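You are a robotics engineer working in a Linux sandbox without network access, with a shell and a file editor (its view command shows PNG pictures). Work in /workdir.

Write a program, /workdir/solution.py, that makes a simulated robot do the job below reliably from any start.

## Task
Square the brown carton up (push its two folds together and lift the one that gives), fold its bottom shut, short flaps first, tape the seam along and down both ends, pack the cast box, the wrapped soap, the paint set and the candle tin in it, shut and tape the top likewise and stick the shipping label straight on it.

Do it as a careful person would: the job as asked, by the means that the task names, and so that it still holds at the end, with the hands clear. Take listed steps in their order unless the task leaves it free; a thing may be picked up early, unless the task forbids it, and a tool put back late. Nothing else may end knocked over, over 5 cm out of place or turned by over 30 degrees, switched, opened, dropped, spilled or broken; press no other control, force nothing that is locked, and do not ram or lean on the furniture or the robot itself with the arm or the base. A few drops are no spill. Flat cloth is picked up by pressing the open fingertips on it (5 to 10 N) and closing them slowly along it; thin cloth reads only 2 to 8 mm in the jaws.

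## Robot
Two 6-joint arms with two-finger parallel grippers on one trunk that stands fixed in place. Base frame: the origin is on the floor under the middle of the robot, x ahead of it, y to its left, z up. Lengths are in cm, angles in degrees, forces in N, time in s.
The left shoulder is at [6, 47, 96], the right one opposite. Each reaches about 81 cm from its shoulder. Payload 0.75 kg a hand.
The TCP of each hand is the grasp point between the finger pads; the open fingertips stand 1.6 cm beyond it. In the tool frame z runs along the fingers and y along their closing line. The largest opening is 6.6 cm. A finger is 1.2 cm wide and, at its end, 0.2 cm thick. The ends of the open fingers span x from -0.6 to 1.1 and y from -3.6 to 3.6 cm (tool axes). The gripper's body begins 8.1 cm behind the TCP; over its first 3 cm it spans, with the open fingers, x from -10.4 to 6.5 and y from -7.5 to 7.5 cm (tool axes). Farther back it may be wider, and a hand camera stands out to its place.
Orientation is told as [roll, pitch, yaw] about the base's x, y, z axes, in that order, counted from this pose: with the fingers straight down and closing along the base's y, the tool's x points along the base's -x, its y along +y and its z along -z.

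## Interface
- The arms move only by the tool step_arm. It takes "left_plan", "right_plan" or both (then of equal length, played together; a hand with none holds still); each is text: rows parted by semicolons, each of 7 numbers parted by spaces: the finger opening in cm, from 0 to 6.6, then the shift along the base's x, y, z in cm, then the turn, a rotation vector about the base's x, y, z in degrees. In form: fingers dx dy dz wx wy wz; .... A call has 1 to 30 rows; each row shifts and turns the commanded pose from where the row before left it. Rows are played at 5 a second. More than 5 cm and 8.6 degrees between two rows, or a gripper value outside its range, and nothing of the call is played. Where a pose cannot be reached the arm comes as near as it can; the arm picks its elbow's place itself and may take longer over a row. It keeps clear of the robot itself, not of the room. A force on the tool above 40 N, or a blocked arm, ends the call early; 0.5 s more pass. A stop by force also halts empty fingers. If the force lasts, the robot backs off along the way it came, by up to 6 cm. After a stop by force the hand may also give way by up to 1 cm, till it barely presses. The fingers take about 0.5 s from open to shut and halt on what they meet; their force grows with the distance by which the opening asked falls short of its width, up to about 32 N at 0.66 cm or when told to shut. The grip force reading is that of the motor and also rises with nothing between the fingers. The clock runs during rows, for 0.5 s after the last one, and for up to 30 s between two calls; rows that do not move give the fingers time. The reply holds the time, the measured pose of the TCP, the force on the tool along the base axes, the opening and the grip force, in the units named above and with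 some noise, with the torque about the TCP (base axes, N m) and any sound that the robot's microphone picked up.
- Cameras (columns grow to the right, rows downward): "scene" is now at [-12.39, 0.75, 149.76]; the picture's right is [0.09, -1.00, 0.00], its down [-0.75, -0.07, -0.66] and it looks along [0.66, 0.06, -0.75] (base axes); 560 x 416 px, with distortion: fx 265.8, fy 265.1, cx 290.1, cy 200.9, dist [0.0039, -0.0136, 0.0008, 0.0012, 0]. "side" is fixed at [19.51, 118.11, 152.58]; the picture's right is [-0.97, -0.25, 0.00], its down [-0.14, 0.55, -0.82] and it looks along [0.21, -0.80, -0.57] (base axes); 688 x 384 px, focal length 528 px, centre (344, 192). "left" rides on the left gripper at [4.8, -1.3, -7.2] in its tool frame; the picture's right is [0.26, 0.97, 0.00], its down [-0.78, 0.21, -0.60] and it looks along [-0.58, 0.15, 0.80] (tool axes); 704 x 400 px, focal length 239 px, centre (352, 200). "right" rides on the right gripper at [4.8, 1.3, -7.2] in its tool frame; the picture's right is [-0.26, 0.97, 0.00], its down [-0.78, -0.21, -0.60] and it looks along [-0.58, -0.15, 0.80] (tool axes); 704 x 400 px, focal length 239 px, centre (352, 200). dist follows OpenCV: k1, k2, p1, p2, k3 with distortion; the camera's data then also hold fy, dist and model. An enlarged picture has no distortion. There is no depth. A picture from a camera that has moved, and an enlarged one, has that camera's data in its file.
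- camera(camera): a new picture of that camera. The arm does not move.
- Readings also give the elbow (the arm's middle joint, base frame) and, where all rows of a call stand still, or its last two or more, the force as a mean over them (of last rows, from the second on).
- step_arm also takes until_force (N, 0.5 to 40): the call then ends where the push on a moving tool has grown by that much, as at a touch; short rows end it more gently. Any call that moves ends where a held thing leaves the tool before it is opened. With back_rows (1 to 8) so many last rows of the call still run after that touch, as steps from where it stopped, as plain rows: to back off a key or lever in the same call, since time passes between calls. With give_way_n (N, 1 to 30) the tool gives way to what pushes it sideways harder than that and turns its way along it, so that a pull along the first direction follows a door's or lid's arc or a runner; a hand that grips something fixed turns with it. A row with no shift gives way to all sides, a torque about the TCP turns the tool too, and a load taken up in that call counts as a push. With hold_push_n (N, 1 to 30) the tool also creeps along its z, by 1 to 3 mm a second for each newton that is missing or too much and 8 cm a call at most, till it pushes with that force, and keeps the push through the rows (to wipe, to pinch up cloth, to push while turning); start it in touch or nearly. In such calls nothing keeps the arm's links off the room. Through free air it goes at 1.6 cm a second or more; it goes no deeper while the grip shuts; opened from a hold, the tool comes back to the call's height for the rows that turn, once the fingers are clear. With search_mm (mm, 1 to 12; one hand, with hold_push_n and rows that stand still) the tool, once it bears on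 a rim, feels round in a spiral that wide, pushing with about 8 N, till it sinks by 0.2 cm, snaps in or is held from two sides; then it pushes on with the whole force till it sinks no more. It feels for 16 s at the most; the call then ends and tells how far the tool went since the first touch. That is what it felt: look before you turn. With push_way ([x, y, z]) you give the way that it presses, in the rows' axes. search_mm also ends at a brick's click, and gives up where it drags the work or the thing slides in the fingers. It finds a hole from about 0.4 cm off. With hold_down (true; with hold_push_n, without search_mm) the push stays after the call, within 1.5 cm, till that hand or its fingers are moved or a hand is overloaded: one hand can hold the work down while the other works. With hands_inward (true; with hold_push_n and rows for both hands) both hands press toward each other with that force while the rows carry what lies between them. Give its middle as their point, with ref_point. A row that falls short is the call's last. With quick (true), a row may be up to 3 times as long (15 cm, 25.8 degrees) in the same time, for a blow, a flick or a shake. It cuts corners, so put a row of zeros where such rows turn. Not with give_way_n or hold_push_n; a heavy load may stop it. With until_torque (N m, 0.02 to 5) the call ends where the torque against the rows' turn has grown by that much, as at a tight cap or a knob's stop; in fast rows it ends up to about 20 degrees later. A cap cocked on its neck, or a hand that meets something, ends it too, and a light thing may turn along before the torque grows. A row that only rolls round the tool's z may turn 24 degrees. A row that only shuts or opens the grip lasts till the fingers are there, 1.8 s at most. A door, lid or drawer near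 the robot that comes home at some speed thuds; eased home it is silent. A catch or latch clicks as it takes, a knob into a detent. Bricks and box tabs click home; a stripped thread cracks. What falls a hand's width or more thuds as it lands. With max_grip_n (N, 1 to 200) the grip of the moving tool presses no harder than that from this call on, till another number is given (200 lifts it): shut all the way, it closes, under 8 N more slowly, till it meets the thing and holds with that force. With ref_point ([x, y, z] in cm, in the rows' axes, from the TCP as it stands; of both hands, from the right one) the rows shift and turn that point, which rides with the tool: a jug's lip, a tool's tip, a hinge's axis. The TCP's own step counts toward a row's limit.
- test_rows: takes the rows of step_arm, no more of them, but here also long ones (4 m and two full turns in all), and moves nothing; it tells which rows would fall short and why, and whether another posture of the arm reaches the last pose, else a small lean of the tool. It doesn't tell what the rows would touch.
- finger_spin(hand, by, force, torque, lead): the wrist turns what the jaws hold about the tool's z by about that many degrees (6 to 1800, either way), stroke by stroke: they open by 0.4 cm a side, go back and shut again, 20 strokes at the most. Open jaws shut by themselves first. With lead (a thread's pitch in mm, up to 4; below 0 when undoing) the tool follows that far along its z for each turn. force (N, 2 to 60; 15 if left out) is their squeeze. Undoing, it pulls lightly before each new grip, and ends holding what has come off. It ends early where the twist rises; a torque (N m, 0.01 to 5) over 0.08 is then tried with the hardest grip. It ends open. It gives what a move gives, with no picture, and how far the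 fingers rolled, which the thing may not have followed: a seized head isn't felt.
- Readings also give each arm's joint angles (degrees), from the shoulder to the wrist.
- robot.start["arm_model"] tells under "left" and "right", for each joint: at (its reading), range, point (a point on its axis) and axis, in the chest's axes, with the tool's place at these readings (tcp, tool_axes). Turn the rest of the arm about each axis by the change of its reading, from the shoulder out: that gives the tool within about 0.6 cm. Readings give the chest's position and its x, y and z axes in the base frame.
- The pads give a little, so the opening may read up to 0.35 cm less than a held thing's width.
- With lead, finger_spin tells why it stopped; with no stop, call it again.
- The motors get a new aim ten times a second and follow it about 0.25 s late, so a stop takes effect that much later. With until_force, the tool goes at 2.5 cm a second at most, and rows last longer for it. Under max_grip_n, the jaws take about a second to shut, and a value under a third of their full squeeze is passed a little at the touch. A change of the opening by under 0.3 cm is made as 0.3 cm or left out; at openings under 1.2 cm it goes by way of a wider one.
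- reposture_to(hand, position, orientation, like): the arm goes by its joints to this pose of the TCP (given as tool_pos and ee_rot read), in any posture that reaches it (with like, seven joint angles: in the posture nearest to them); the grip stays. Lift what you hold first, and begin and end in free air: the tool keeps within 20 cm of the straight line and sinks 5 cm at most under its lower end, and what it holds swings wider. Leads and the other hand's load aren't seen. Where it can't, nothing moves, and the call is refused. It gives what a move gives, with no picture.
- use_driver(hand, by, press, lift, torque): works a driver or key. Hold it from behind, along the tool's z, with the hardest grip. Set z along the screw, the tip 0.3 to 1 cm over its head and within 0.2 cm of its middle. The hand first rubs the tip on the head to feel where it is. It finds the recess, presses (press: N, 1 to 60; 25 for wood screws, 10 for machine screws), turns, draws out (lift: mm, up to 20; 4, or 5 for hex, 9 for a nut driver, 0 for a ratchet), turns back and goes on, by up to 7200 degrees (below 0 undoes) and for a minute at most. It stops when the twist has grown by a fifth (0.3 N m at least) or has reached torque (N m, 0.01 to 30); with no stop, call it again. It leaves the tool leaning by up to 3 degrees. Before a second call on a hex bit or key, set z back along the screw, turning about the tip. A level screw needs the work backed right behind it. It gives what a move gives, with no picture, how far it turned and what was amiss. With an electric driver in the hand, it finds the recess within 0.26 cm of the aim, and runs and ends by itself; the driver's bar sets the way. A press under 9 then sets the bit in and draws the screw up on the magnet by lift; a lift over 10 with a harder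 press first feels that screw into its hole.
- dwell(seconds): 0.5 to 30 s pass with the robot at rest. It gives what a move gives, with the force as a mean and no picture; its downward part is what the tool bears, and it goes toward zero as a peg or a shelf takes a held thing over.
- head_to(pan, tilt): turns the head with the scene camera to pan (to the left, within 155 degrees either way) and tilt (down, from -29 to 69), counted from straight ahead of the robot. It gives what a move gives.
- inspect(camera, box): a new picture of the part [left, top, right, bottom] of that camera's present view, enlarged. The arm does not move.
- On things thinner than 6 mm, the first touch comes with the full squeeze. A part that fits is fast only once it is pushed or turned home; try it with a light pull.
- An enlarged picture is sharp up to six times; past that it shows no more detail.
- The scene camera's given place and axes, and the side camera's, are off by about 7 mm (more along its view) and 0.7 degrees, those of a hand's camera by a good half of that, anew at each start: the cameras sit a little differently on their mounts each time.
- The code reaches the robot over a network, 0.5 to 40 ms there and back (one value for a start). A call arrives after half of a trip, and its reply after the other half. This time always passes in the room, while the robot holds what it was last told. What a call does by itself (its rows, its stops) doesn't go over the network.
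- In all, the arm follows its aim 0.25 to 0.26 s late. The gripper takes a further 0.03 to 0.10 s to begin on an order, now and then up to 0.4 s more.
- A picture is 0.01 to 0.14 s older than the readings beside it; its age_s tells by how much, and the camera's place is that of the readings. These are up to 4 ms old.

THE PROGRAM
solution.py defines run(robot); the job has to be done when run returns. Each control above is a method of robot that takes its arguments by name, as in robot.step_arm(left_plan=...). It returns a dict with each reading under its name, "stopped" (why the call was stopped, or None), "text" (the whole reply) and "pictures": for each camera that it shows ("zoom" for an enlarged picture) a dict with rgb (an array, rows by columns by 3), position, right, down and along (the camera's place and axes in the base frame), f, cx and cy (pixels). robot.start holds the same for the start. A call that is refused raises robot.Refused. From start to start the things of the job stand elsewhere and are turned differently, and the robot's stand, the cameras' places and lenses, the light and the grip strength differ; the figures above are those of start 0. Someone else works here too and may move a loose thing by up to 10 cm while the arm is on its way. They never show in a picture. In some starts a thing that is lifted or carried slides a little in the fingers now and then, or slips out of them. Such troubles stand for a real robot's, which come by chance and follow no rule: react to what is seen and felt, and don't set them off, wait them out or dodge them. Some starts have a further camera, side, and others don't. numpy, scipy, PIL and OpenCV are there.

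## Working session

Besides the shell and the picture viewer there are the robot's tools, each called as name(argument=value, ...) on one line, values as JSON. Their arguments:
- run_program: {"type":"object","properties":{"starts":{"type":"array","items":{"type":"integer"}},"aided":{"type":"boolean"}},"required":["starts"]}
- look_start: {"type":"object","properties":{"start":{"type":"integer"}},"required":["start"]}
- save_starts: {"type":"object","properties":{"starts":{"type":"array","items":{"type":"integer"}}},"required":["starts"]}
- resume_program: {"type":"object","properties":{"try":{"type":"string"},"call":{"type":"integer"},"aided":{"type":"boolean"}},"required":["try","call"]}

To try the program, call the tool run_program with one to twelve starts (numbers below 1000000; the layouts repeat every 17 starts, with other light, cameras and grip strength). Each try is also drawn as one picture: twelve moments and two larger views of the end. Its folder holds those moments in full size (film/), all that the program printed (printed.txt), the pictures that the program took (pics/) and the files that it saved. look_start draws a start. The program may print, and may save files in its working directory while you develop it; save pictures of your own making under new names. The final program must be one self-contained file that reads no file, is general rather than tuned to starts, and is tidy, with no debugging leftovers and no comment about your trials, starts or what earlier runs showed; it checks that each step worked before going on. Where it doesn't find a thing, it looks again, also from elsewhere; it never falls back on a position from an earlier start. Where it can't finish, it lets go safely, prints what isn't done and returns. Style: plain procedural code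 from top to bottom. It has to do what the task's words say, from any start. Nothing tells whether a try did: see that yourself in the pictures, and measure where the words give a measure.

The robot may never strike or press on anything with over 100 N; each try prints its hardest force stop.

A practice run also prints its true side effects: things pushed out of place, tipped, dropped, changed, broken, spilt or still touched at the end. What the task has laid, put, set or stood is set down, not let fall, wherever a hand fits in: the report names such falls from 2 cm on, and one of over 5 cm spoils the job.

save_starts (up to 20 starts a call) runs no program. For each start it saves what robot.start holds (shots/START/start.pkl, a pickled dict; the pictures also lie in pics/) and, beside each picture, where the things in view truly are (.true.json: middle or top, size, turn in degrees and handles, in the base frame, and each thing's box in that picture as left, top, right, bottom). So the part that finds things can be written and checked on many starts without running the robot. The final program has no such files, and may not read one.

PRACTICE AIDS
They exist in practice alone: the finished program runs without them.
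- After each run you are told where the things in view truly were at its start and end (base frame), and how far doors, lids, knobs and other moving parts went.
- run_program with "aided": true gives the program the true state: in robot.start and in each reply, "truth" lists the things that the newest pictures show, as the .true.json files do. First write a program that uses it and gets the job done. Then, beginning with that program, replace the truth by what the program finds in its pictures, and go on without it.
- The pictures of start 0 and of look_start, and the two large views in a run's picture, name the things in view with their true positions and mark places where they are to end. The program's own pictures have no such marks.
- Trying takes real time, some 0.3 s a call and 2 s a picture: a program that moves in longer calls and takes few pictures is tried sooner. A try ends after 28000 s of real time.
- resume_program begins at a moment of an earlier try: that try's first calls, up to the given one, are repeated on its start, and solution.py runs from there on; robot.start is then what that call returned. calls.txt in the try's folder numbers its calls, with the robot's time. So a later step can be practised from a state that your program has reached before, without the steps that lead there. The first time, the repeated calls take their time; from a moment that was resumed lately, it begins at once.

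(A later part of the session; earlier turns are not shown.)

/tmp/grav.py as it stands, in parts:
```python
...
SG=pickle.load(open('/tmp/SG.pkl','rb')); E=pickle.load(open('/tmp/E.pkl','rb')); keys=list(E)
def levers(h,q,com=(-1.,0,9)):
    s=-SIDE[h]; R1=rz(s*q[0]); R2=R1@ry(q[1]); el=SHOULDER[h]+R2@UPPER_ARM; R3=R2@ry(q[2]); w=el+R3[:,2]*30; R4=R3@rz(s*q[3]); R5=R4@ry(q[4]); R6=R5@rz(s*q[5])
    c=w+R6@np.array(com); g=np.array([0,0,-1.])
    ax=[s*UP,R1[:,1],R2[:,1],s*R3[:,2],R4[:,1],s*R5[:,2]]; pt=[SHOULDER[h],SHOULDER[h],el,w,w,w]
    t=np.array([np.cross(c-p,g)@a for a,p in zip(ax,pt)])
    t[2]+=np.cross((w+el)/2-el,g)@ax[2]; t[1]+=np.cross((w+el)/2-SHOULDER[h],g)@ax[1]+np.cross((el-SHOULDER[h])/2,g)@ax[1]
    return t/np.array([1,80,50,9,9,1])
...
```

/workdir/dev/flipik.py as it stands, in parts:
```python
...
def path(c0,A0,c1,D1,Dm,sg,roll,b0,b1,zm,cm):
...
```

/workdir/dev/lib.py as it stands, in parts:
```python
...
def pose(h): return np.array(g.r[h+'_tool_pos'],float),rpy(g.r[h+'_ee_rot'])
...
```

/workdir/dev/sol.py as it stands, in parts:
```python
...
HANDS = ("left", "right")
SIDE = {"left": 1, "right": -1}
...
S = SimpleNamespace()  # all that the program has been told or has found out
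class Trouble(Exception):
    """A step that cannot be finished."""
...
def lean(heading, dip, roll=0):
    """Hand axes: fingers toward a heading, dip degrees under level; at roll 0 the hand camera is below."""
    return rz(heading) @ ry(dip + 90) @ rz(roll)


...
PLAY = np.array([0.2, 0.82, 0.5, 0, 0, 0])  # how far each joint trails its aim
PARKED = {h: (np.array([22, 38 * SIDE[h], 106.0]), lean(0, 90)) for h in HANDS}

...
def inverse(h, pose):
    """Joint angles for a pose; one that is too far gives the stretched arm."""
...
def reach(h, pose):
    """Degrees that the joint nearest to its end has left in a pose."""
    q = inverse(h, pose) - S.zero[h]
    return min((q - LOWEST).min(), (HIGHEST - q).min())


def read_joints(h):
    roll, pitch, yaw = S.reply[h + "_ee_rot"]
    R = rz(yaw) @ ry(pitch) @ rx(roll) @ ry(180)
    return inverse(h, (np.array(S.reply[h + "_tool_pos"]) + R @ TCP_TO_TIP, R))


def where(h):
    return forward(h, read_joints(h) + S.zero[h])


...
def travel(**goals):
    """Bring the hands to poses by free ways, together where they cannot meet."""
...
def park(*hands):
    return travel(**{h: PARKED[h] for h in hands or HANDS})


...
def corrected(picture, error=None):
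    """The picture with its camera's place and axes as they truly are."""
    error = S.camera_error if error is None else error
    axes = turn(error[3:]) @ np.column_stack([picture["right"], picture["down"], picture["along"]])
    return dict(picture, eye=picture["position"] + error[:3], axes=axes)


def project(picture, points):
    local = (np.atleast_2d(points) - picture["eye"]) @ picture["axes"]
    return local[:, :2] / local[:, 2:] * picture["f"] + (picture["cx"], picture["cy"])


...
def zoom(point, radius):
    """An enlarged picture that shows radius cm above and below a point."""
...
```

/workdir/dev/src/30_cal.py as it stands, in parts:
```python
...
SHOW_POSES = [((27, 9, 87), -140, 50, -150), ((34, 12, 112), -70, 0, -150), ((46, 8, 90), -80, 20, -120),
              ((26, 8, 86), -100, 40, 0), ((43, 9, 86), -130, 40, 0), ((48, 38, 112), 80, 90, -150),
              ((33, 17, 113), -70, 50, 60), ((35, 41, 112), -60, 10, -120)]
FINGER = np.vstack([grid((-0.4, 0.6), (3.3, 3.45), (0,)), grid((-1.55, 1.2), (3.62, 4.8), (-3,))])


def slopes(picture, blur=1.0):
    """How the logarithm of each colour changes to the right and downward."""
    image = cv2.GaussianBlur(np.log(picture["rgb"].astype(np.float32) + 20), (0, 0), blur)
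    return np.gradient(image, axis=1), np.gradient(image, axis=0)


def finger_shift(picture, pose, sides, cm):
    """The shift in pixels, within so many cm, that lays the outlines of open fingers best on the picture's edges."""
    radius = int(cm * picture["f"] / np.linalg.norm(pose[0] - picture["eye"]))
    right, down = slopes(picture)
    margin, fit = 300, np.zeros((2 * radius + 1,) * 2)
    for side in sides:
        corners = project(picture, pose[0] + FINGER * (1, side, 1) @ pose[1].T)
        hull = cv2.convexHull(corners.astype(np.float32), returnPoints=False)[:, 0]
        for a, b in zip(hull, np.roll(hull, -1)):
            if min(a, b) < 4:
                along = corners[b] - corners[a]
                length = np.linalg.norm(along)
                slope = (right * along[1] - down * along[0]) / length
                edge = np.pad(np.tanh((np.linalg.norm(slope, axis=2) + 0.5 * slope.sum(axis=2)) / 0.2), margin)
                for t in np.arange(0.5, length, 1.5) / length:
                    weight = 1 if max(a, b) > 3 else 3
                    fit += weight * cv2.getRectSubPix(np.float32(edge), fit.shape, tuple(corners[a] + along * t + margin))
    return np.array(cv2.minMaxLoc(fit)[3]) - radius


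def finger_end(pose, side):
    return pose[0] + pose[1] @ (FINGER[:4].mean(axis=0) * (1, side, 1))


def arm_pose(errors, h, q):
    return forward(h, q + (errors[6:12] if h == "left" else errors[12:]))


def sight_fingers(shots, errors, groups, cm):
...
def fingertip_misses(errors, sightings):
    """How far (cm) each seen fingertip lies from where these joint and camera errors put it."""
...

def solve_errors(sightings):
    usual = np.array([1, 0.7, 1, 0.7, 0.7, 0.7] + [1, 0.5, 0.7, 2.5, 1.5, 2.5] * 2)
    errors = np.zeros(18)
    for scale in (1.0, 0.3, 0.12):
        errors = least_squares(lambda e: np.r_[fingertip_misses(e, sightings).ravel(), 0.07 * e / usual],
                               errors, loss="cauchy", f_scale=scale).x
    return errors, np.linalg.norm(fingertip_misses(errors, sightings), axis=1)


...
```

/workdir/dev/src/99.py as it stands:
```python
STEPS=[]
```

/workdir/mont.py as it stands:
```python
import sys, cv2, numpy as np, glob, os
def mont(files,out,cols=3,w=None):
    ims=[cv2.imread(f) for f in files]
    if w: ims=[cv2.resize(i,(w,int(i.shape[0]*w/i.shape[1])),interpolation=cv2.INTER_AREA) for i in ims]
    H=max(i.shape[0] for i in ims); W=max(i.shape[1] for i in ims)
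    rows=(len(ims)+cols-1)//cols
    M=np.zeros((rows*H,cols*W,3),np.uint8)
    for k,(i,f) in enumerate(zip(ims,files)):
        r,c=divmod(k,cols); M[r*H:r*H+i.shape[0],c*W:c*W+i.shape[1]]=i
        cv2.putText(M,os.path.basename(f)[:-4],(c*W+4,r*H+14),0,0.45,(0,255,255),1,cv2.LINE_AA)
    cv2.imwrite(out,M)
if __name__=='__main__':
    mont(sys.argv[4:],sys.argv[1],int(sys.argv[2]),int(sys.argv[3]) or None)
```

```bash
cd /workdir && python3 - <<'E'
s=open('/tmp/grav.py').read().split('for h,q,c,side,px in SG[11]')[0]
s+='''
usual=np.array([1,.7,1,.7,.7,.7]+[1,.5,.7,2.5,1.5,2.5]*2)
def miss(s,e,k,mode):
    out=[]
    for h,q,c,side,px in SG[s]:
        c=corrected(c,e[:6]); dq=np.zeros(6)
        if mode=='f': c['f']*=1+k[0]/100
        if mode=='lev': dq=k[:6]*levers(h,q)
        if mode=='scale': dq=k[:6]*(q-np.array([30,10,100,70,70,-50]))/60
        tip,R=arm_pose(e,h,q+dq)
        if mode=='tool': tip=tip+R@(k[:3]*(1,SIDE[h],1))
        if mode=='sh': tip=tip+(k[:3]*(1,SIDE[h],1))
        end=finger_end((tip,R),side); out.append((project(c,end)[0]-px)*np.linalg.norm(end-c['eye'])/c['f'])
    return np.array(out)
for s in (3,13,114):
  for mode in ('none','f','lev','scale','tool','sh'):
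    x=least_squares(lambda x:np.r_[miss(s,x[:18],x[18:],mode).ravel(),.02*x[:18]/usual,.02*x[18:]/1.],np.r_[E[s],np.zeros(6)],loss='cauchy',f_scale=.2).x
    m=np.linalg.norm(miss(s,x[:18],x[18:],mode),axis=1); print(mode,s,x[:6],x[6:12],x[12:18],x[18:],np.median(m).round(3),np.sort(m)[-3:])
'''
open('/tmp/g2.py','w').write(s)
E
python3 /tmp/g2.py
```

```text
none 3 [-1.08  0.16  1.47  0.57  0.88  0.43] [ 1.98  0.73 -0.24 -5.19  0.05  0.51] [ 1.6   0.25  0.49 -4.2  -0.61  1.18] [0. 0. 0. 0. 0. 0.] 0.11 [0.28 0.31 0.39]
f 3 [ 0.25  0.09 -0.11  0.61  0.71  0.47] [ 2.04  0.72 -0.24 -5.35  0.13  0.55] [ 1.61  0.24  0.56 -4.35 -0.53  1.5 ] [-3.1  0.   0.   0.   0.   0. ] 0.082 [0.3  0.32 0.46]
lev 3 [-0.46  0.28  2.06  0.52  1.65  0.39] [ 1.98  0.43  0.36 -4.66  0.1  -0.05] [ 1.67 -0.02  0.99 -3.85 -0.53  1.18] [ 0.    0.36 -0.5   0.32 -0.86  2.86] 0.098 [0.24 0.32 0.4 ]
scale 3 [-1.33  0.1   1.06  0.6   0.47  0.47] [ 2.07  0.34 -0.19 -5.5   0.06  0.8 ] [ 1.68 -0.17  0.58 -4.49 -0.58  1.63] [-0.07 -0.36 -0.41 -0.62 -0.44  0.38] 0.086 [0.28 0.35 0.43]
tool 3 [-1.27  0.12  1.31  0.59  0.68  0.45] [ 2.03  0.64 -0.24 -5.18  0.22  0.69] [ 1.65  0.16  0.49 -4.2  -0.4   1.49] [-0.08  0.02 -0.05  0.    0.    0.  ] 0.093 [0.27 0.3  0.39]
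sh 3 [-0.57  0.12  0.8   0.59  0.9   0.45] [ 2.11  0.72 -0.38 -5.21  0.07  0.51] [ 1.73  0.24  0.36 -4.22 -0.59  1.2 ] [ 0.57  0.11 -0.8   0.    0.    0.  ] 0.111 [0.27 0.27 0.4 ]
none 13 [ 1.43 -0.26 -1.04 -0.07  0.8   0.7 ] [-1.24  0.53  0.12  1.39  0.78 -0.79] [-0.77  0.47  0.08  3.19 -1.41 -1.51] [0. 0. 0. 0. 0. 0.] 0.074 [0.16 0.17 0.2 ]
f 13 [ 2.49 -0.26 -2.23 -0.06  0.71  0.7 ] [-1.21  0.53  0.15  1.23  0.85 -0.3 ] [-0.76  0.45  0.14  3.04 -1.35 -0.93] [-2.53  0.    0.    0.    0.    0.  ] 0.053 [0.15 0.16 0.22]
lev 13 [ 1.99 -0.26 -0.4  -0.06  1.62  0.7 ] [-1.17 -0.08  0.42  1.28  0.79 -0.8 ] [-0.71 -0.13  0.39  3.07 -1.42 -1.51] [-0.    0.75 -0.18 -0.25 -0.48  2.22] 0.064 [0.14 0.16 0.18]
scale 13 [ 0.8  -0.26 -0.96 -0.06  0.66  0.69] [-0.82 -0.6   0.96  0.81  0.32  0.04] [-0.38 -0.65  0.94  2.62 -1.87 -0.52] [ 1.26  0.16 -0.79 -0.34 -0.24  0.28] 0.053 [0.15 0.15 0.19]
tool 13 [ 1.26 -0.26 -1.14 -0.07  0.64  0.7 ] [-1.16  0.5   0.06  1.35  1.02 -0.38] [-0.68  0.45  0.01  3.16 -1.18 -1.08] [-0.07  0.01 -0.08  0.    0.    0.  ] 0.067 [0.17 0.17 0.17]
sh 13 [ 0.7  -0.26 -0.28 -0.07  1.01  0.7 ] [-0.8   0.65 -0.39  1.23  0.81 -0.48] [-0.35  0.61 -0.43  3.04 -1.41 -1.08] [-0.7   0.38  0.28  0.    0.    0.  ] 0.056 [0.14 0.15 0.19]
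none 114 [ 1.98  0.63 -0.81  0.18 -0.49 -0.86] [ 1.55  0.52 -0.82 -3.28 -2.19 -1.44] [-0.03  0.14 -0.31 -0.69 -0.05  0.69] [0. 0. 0. 0. 0. 0.] 0.046 [0.1  0.11 0.12]
f 114 [ 1.19  0.66  0.02  0.17 -0.43 -0.87] [ 1.53  0.48 -0.81 -3.18 -2.25 -1.89] [-0.04  0.12 -0.33 -0.59 -0.1   0.28] [1.83 0.   0.   0.   0.   0.  ] 0.039 [0.06 0.07 0.07]
lev 114 [ 1.67  0.64 -1.13  0.18 -0.93 -0.86] [ 1.49  0.87 -0.94 -3.25 -2.22 -1.53] [-0.07  0.5  -0.45 -0.65 -0.08  0.6 ] [-0.   -0.47  0.09  0.02  0.06 -0.32] 0.035 [0.09 0.09 0.09]
scale 114 [ 2.17  0.65 -0.86  0.17 -0.5  -0.88] [ 1.3   1.09 -1.26 -2.92 -1.92 -1.98] [-0.28  0.71 -0.75 -0.34  0.23  0.21] [-0.5  -0.03  0.53  0.22  0.23  0.04] 0.031 [0.06 0.06 0.08]
tool 114 [ 2.11  0.64 -0.78  0.18 -0.39 -0.87] [ 1.49  0.5  -0.74 -3.28 -2.42 -1.81] [-0.1   0.13 -0.24 -0.7  -0.29  0.33] [ 0.02 -0.02  0.07  0.    0.    0.  ] 0.048 [0.08 0.08 0.08]
sh 114 [ 1.01  0.65 -0.6   0.17 -0.65 -0.87] [ 1.21  0.39 -0.39 -3.14 -2.24 -1.85] [-0.37  0.03  0.1  -0.57 -0.09  0.37] [-1.01 -0.3   0.6   0.    0.    0.  ] 0.03 [0.06 0.06 0.07]
```

```bash
cd /workdir && python3 mont.py v/a.png 4 480 runs/063_start{11,13,104,114,3}/my/*survey*.png; grep -n "def survey" -A12 runs/063_start11/solution.py
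```

```text
362:def survey():
363-    park()
364-    zoom(np.array([42,0,75.]),40); zoom(np.array([40,-5,75.]),22); zoom(np.array([40,30,75.]),22); zoom(np.array([38,-38,75.]),20)
365-STEPS=[("cal",calibrate),("survey",survey)]
366-
367-import sys; sys.path.insert(0,"/workdir/dev")
368-from spy import log,st,D,flaps,drive
369-exec(open("/workdir/dev/extra.py").read())
370-def run(robot): drive(robot,globals(),None,None)
```

View /workdir/v/a.png

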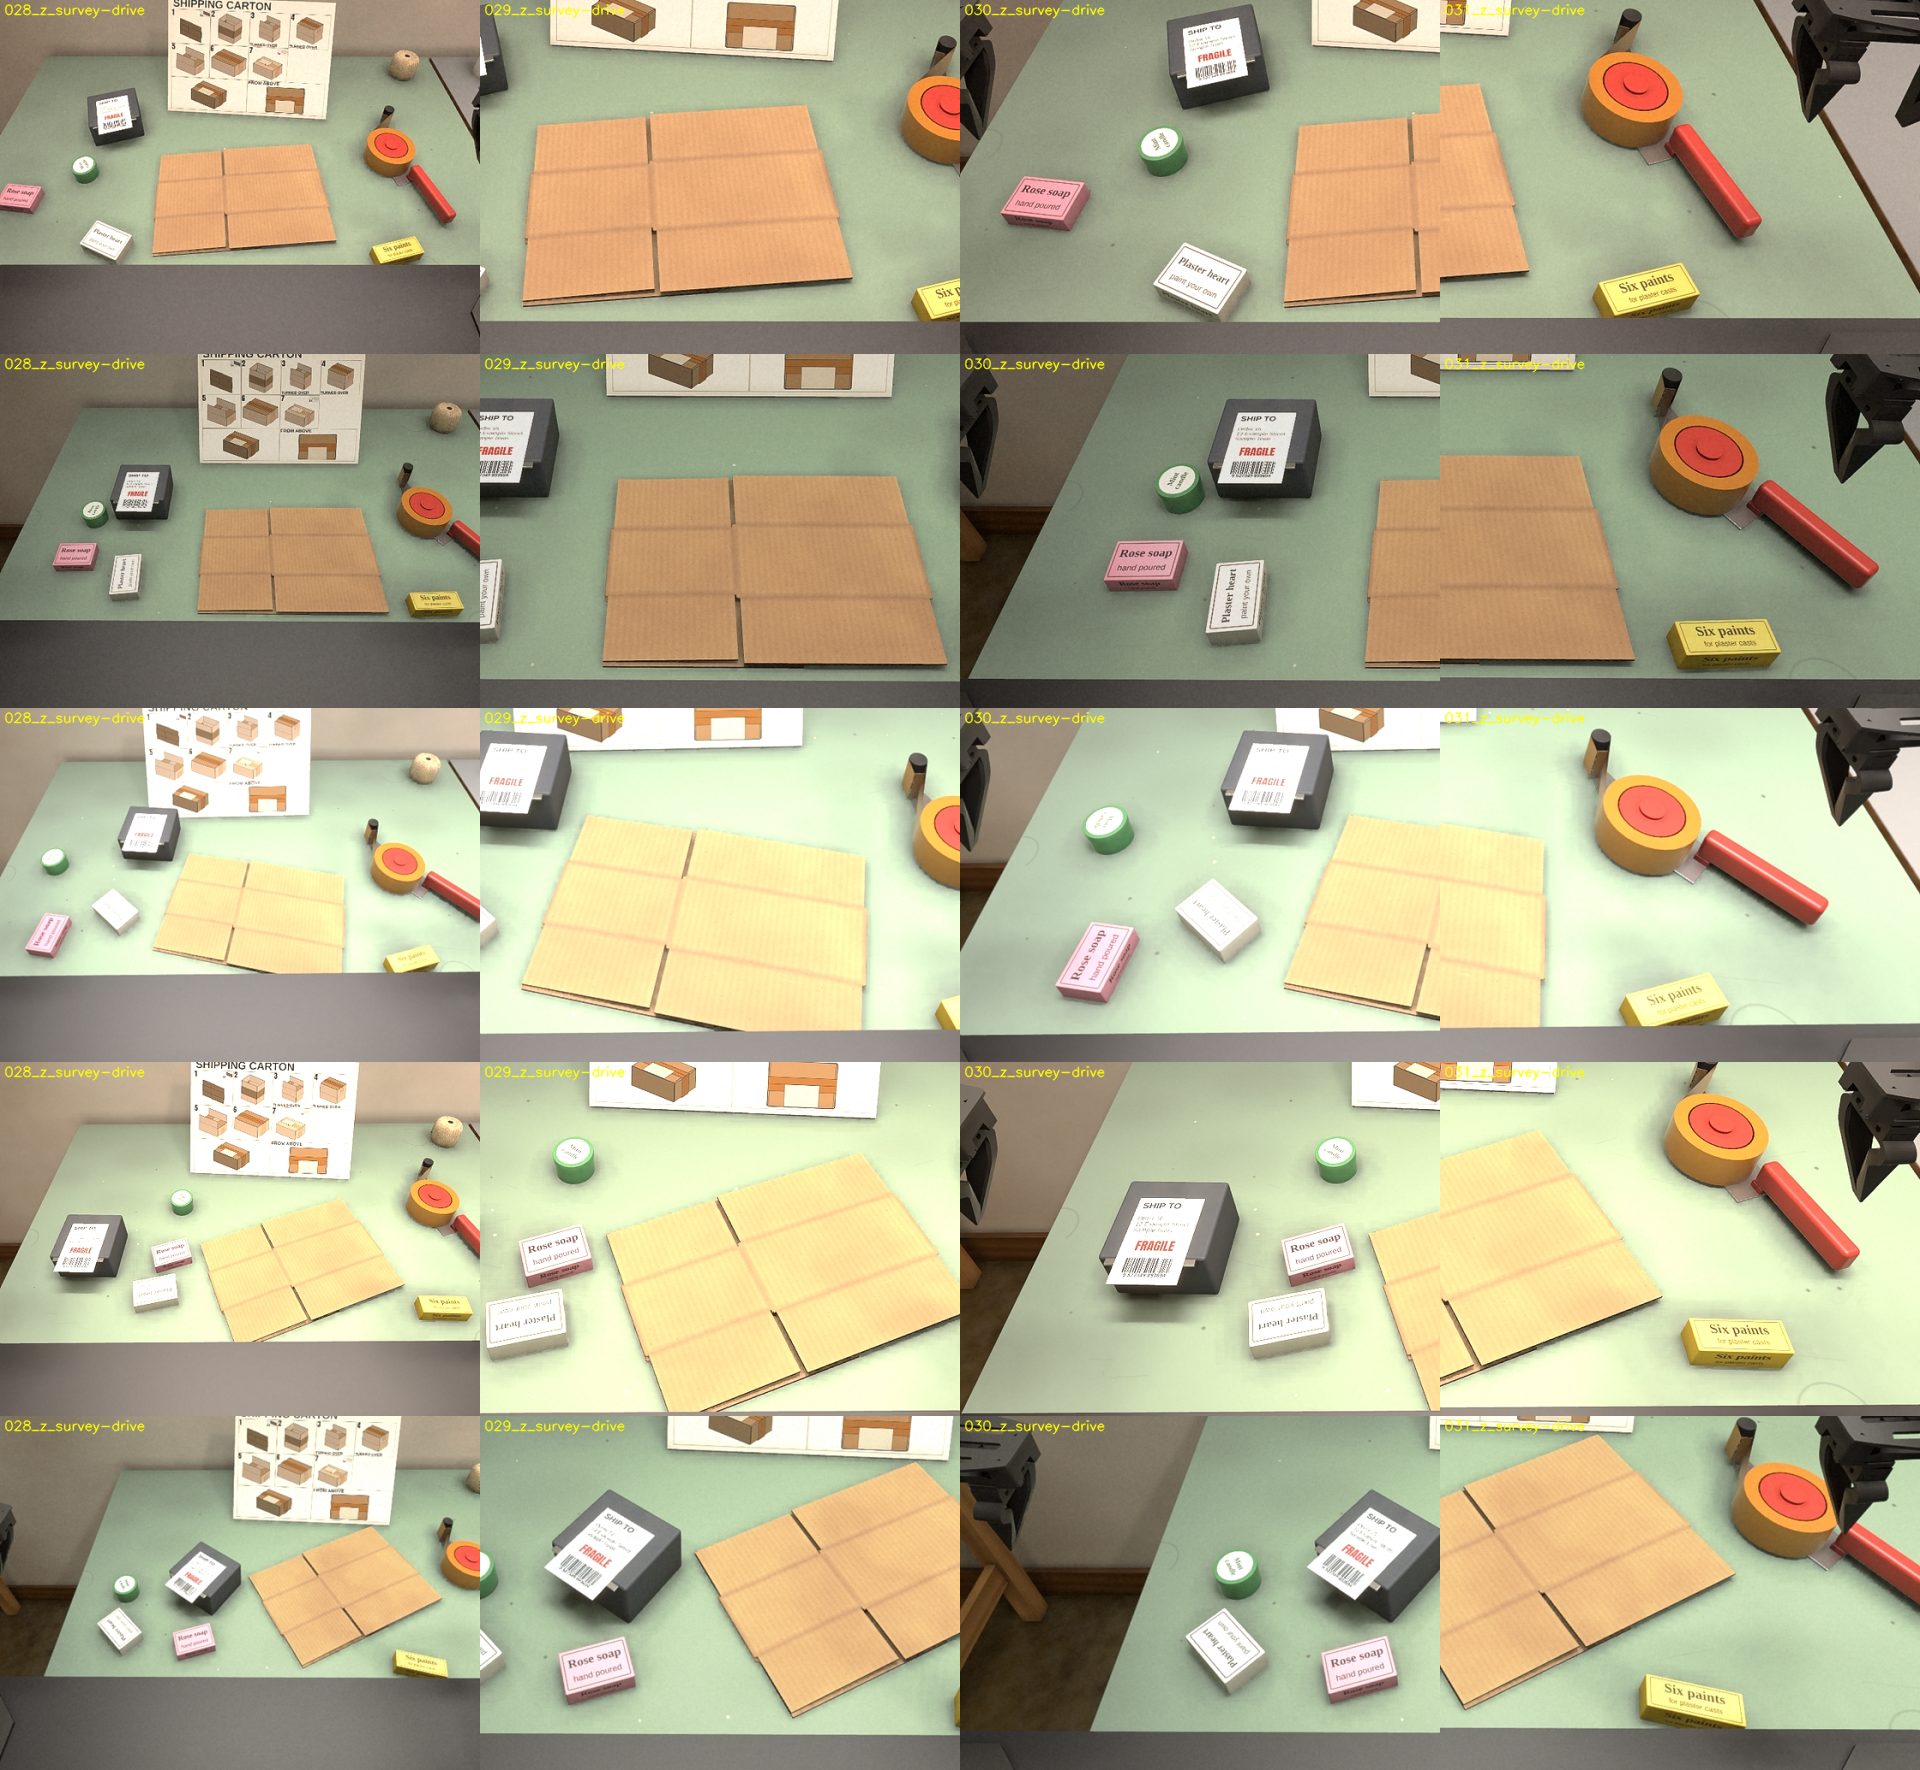

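```bash
cd /workdir && python3 - <<'E'
s=open('dev/src/30_cal.py').read()
a=s.index('def finger_shift'); b=s.index('def finger_end')
s=s[:a]+'''def finger_shift(picture, pose, sides, cm):
    """The shift in pixels, within so many cm, that lays the outlines of open fingers best on the picture's edges."""
    radius = int(cm * picture["f"] / np.linalg.norm(pose[0] - picture["eye"]))
    right, down = slopes(picture)
    margin, fit = 300, np.zeros((2 * radius + 1,) * 2)
    for side in sides:
        corners = project(picture, pose[0] + FINGER * (1, side, 1) @ pose[1].T)
        hull = cv2.convexHull(corners.astype(np.float32), returnPoints=False)[:, 0]
        for a, b in zip(hull, np.roll(hull, -1)):
            if min(a, b) < 4:
                along = corners[b] - corners[a]
                length = np.linalg.norm(along)
                slope = right * np.float32(along[1] / length) - down * np.float32(along[0] / length)
                edge = np.pad(np.tanh(5 * np.sqrt(slope**2 @ ONES) + 2.5 * slope @ ONES), margin)
                for t in np.arange(0.5, length, 1.5) / length:
                    weight = 1 if max(a, b) > 3 else 3
                    fit += weight * cv2.getRectSubPix(edge, fit.shape, tuple(corners[a] + along * t + margin))
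    return np.array(cv2.minMaxLoc(fit)[3]) - radius


'''+s[b:]
s=s.replace('''def slopes(picture''','''ONES = np.ones(3, np.float32)


def slopes(picture''').replace('(-3,))])\n\n\nONES','(-3,))])\nONES')
a=s.index('def solve_errors')
s=s[:a]+'''def solve_errors(sightings, errors):
    usual = np.array([1, 0.7, 1, 0.7, 0.7, 0.7] + [1.2, 0.3, 0.5, 3, 1.5, 2] * 2)
    for scale in (0.6, 0.15):
        errors = least_squares(lambda e: np.r_[fingertip_misses(e, sightings).ravel(), 0.1 * e / usual],
                               errors, loss="cauchy", f_scale=scale, ftol=1e-4).x
    return errors, np.linalg.norm(fingertip_misses(errors, sightings), axis=1)


def calibrate():
    """Show the fingertips to the head camera to learn how far joint readings and camera mount are off."""
    shots, errors = [], np.zeros(18)
    for point, heading, dip, roll in SHOW_POSES:
        travel(**{h: (np.array(point) * (1.0, s, 1), lean(s * heading, dip, s * roll)) for h, s in SIDE.items()})
        shots += [(h, read_joints(h), zoom(where(h)[0], 8.5)) for h in HANDS]
    for groups, cm in (([(1, -1)], 5), ([(1,), (-1,)], 1.2)):
        errors, misses = solve_errors(sight_fingers(shots, errors, groups, cm), errors)
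    log('cal', errors, 'miss', np.median(misses).round(2), np.sort(misses)[-4:])  #dev
    if np.median(misses) > 0.3:
        raise Trouble("the fingertips are not seen well enough")
    S.camera_error, S.zero = errors[:6], {"left": errors[6:12], "right": errors[12:]}
    park()


'''
open('dev/src/30_cal.py','w').write(s)
s=open('dev/src/10_base.py').read()
s=s.replace('np.array([22, 38 * SIDE[h], 106.0])','np.array([27, 56 * SIDE[h], 104.0])')
open('dev/src/10_base.py','w').write(s)
open('dev/src/99.py','w').write('''def survey():
    zoom(np.array([38,22,75.]),24); zoom(np.array([38,-36,75.]),26); zoom(np.array([38,-8,75.]),24)
STEPS=[("cal",calibrate),("survey",survey)]
''')
E
./build && cat dev/dry2.py | head -40 && python3 dev/dry2.py 2>&1 | tail; python3 - <<'E'
import sys; sys.path.insert(0,'/workdir/dev')
from sol import *
S.zero={h:np.zeros(6) for h in HANDS}
for h in HANDS: print(inverse(h,PARKED[h]).round(),reach(h,PARKED[h]))
E
```

```text
"""ideal robot for dry runs"""
import sys,pickle,os,numpy as np; sys.path.insert(0,'/workdir/dev')
import kin as K
S0=pickle.load(open('/workdir/shots/11/start.pkl','rb'))
class F:
    Refused=ValueError
    def __init__(s,r=None): s.start=dict(r or S0); s.r=dict(r or S0,stopped=None,text='clock'); s.r.pop('pictures',0); s.rows=0
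    def step_arm(s,**k):
        s.r=dict(s.r); n=0
        for h in ('left','right'):
            if h+'_plan' in k:
                p=np.array(s.r[h+'_tool_pos'],float); R=K.rpy(s.r[h+'_ee_rot']); q0=K.ik(h,p,R); n=0
                for row in k[h+'_plan'].split(';'):
                    v=np.array(row.split(),float); n+=1; assert np.linalg.norm(v[1:4])<=5 and np.linalg.norm(v[4:])<=8.6,('row',h,v)
                    p=p+v[1:4]; R=K.rv(v[4:])@R; q=K.ikn(h,p,R,q0)
                    if q is None or K.margin(q)<0 or q[2]<22 or np.abs(q-q0).max()>45: print('BAD',h,p.round(1),None if q is None else q.round(0))
                    if q is not None: q0=q
                s.r[h+'_tool_pos']=p; s.r[h+'_ee_rot']=K.to_rpy(R); s.r[h+'_width']=v[0]
        s.r['clock']+=n/5+0.5
        return s.r
    def __getattr__(s,n):
        def f(**k):
            P=dict(S0['pictures']); P['zoom']=P['scene']; return dict(s.r,pictures=P)
        return f
if __name__=='__main__':
    import runpy; os.makedirs('/tmp/dry',exist_ok=True); os.chdir('/tmp/dry'); os.system('rm -rf *')
    runpy.run_path('/workdir/solution.py')['run'](F()); os.system('cat log.txt')
 26 cal [ 7.65 -1.16  9.99  1.73  8.55  0.37 -1.33  3.63 -8.28 -4.56  4.27 -0.62  7.81 -8.16 -1.45  0.58  3.76 11.01] miss 0.86 [1.79 1.93 1.93 2.07]
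 26 FAILED Trouble('the fingertips are not seen well enough') 
 26 Traceback (most recent call last):
  File "/workdir/dev/spy.py", line 49, in drive
    log('== %d %s  t=%.0f wall=%.0f'%(i,names[i],D.clock,time.time()-t0)); steps[i][1]()
                                                                           ~~~~~~~~~~~^^
  File "/workdir/solution.py", line 433, in calibrate
    raise Trouble("the fingertips are not seen well enough")
<run_path>.Trouble: the fingertips are not seen well enough

[-23. -24. 115.   0.  90. -23.] 36.40443036482348
[-23. -24. 115.   0.  90. -23.] 36.40443036482348
```

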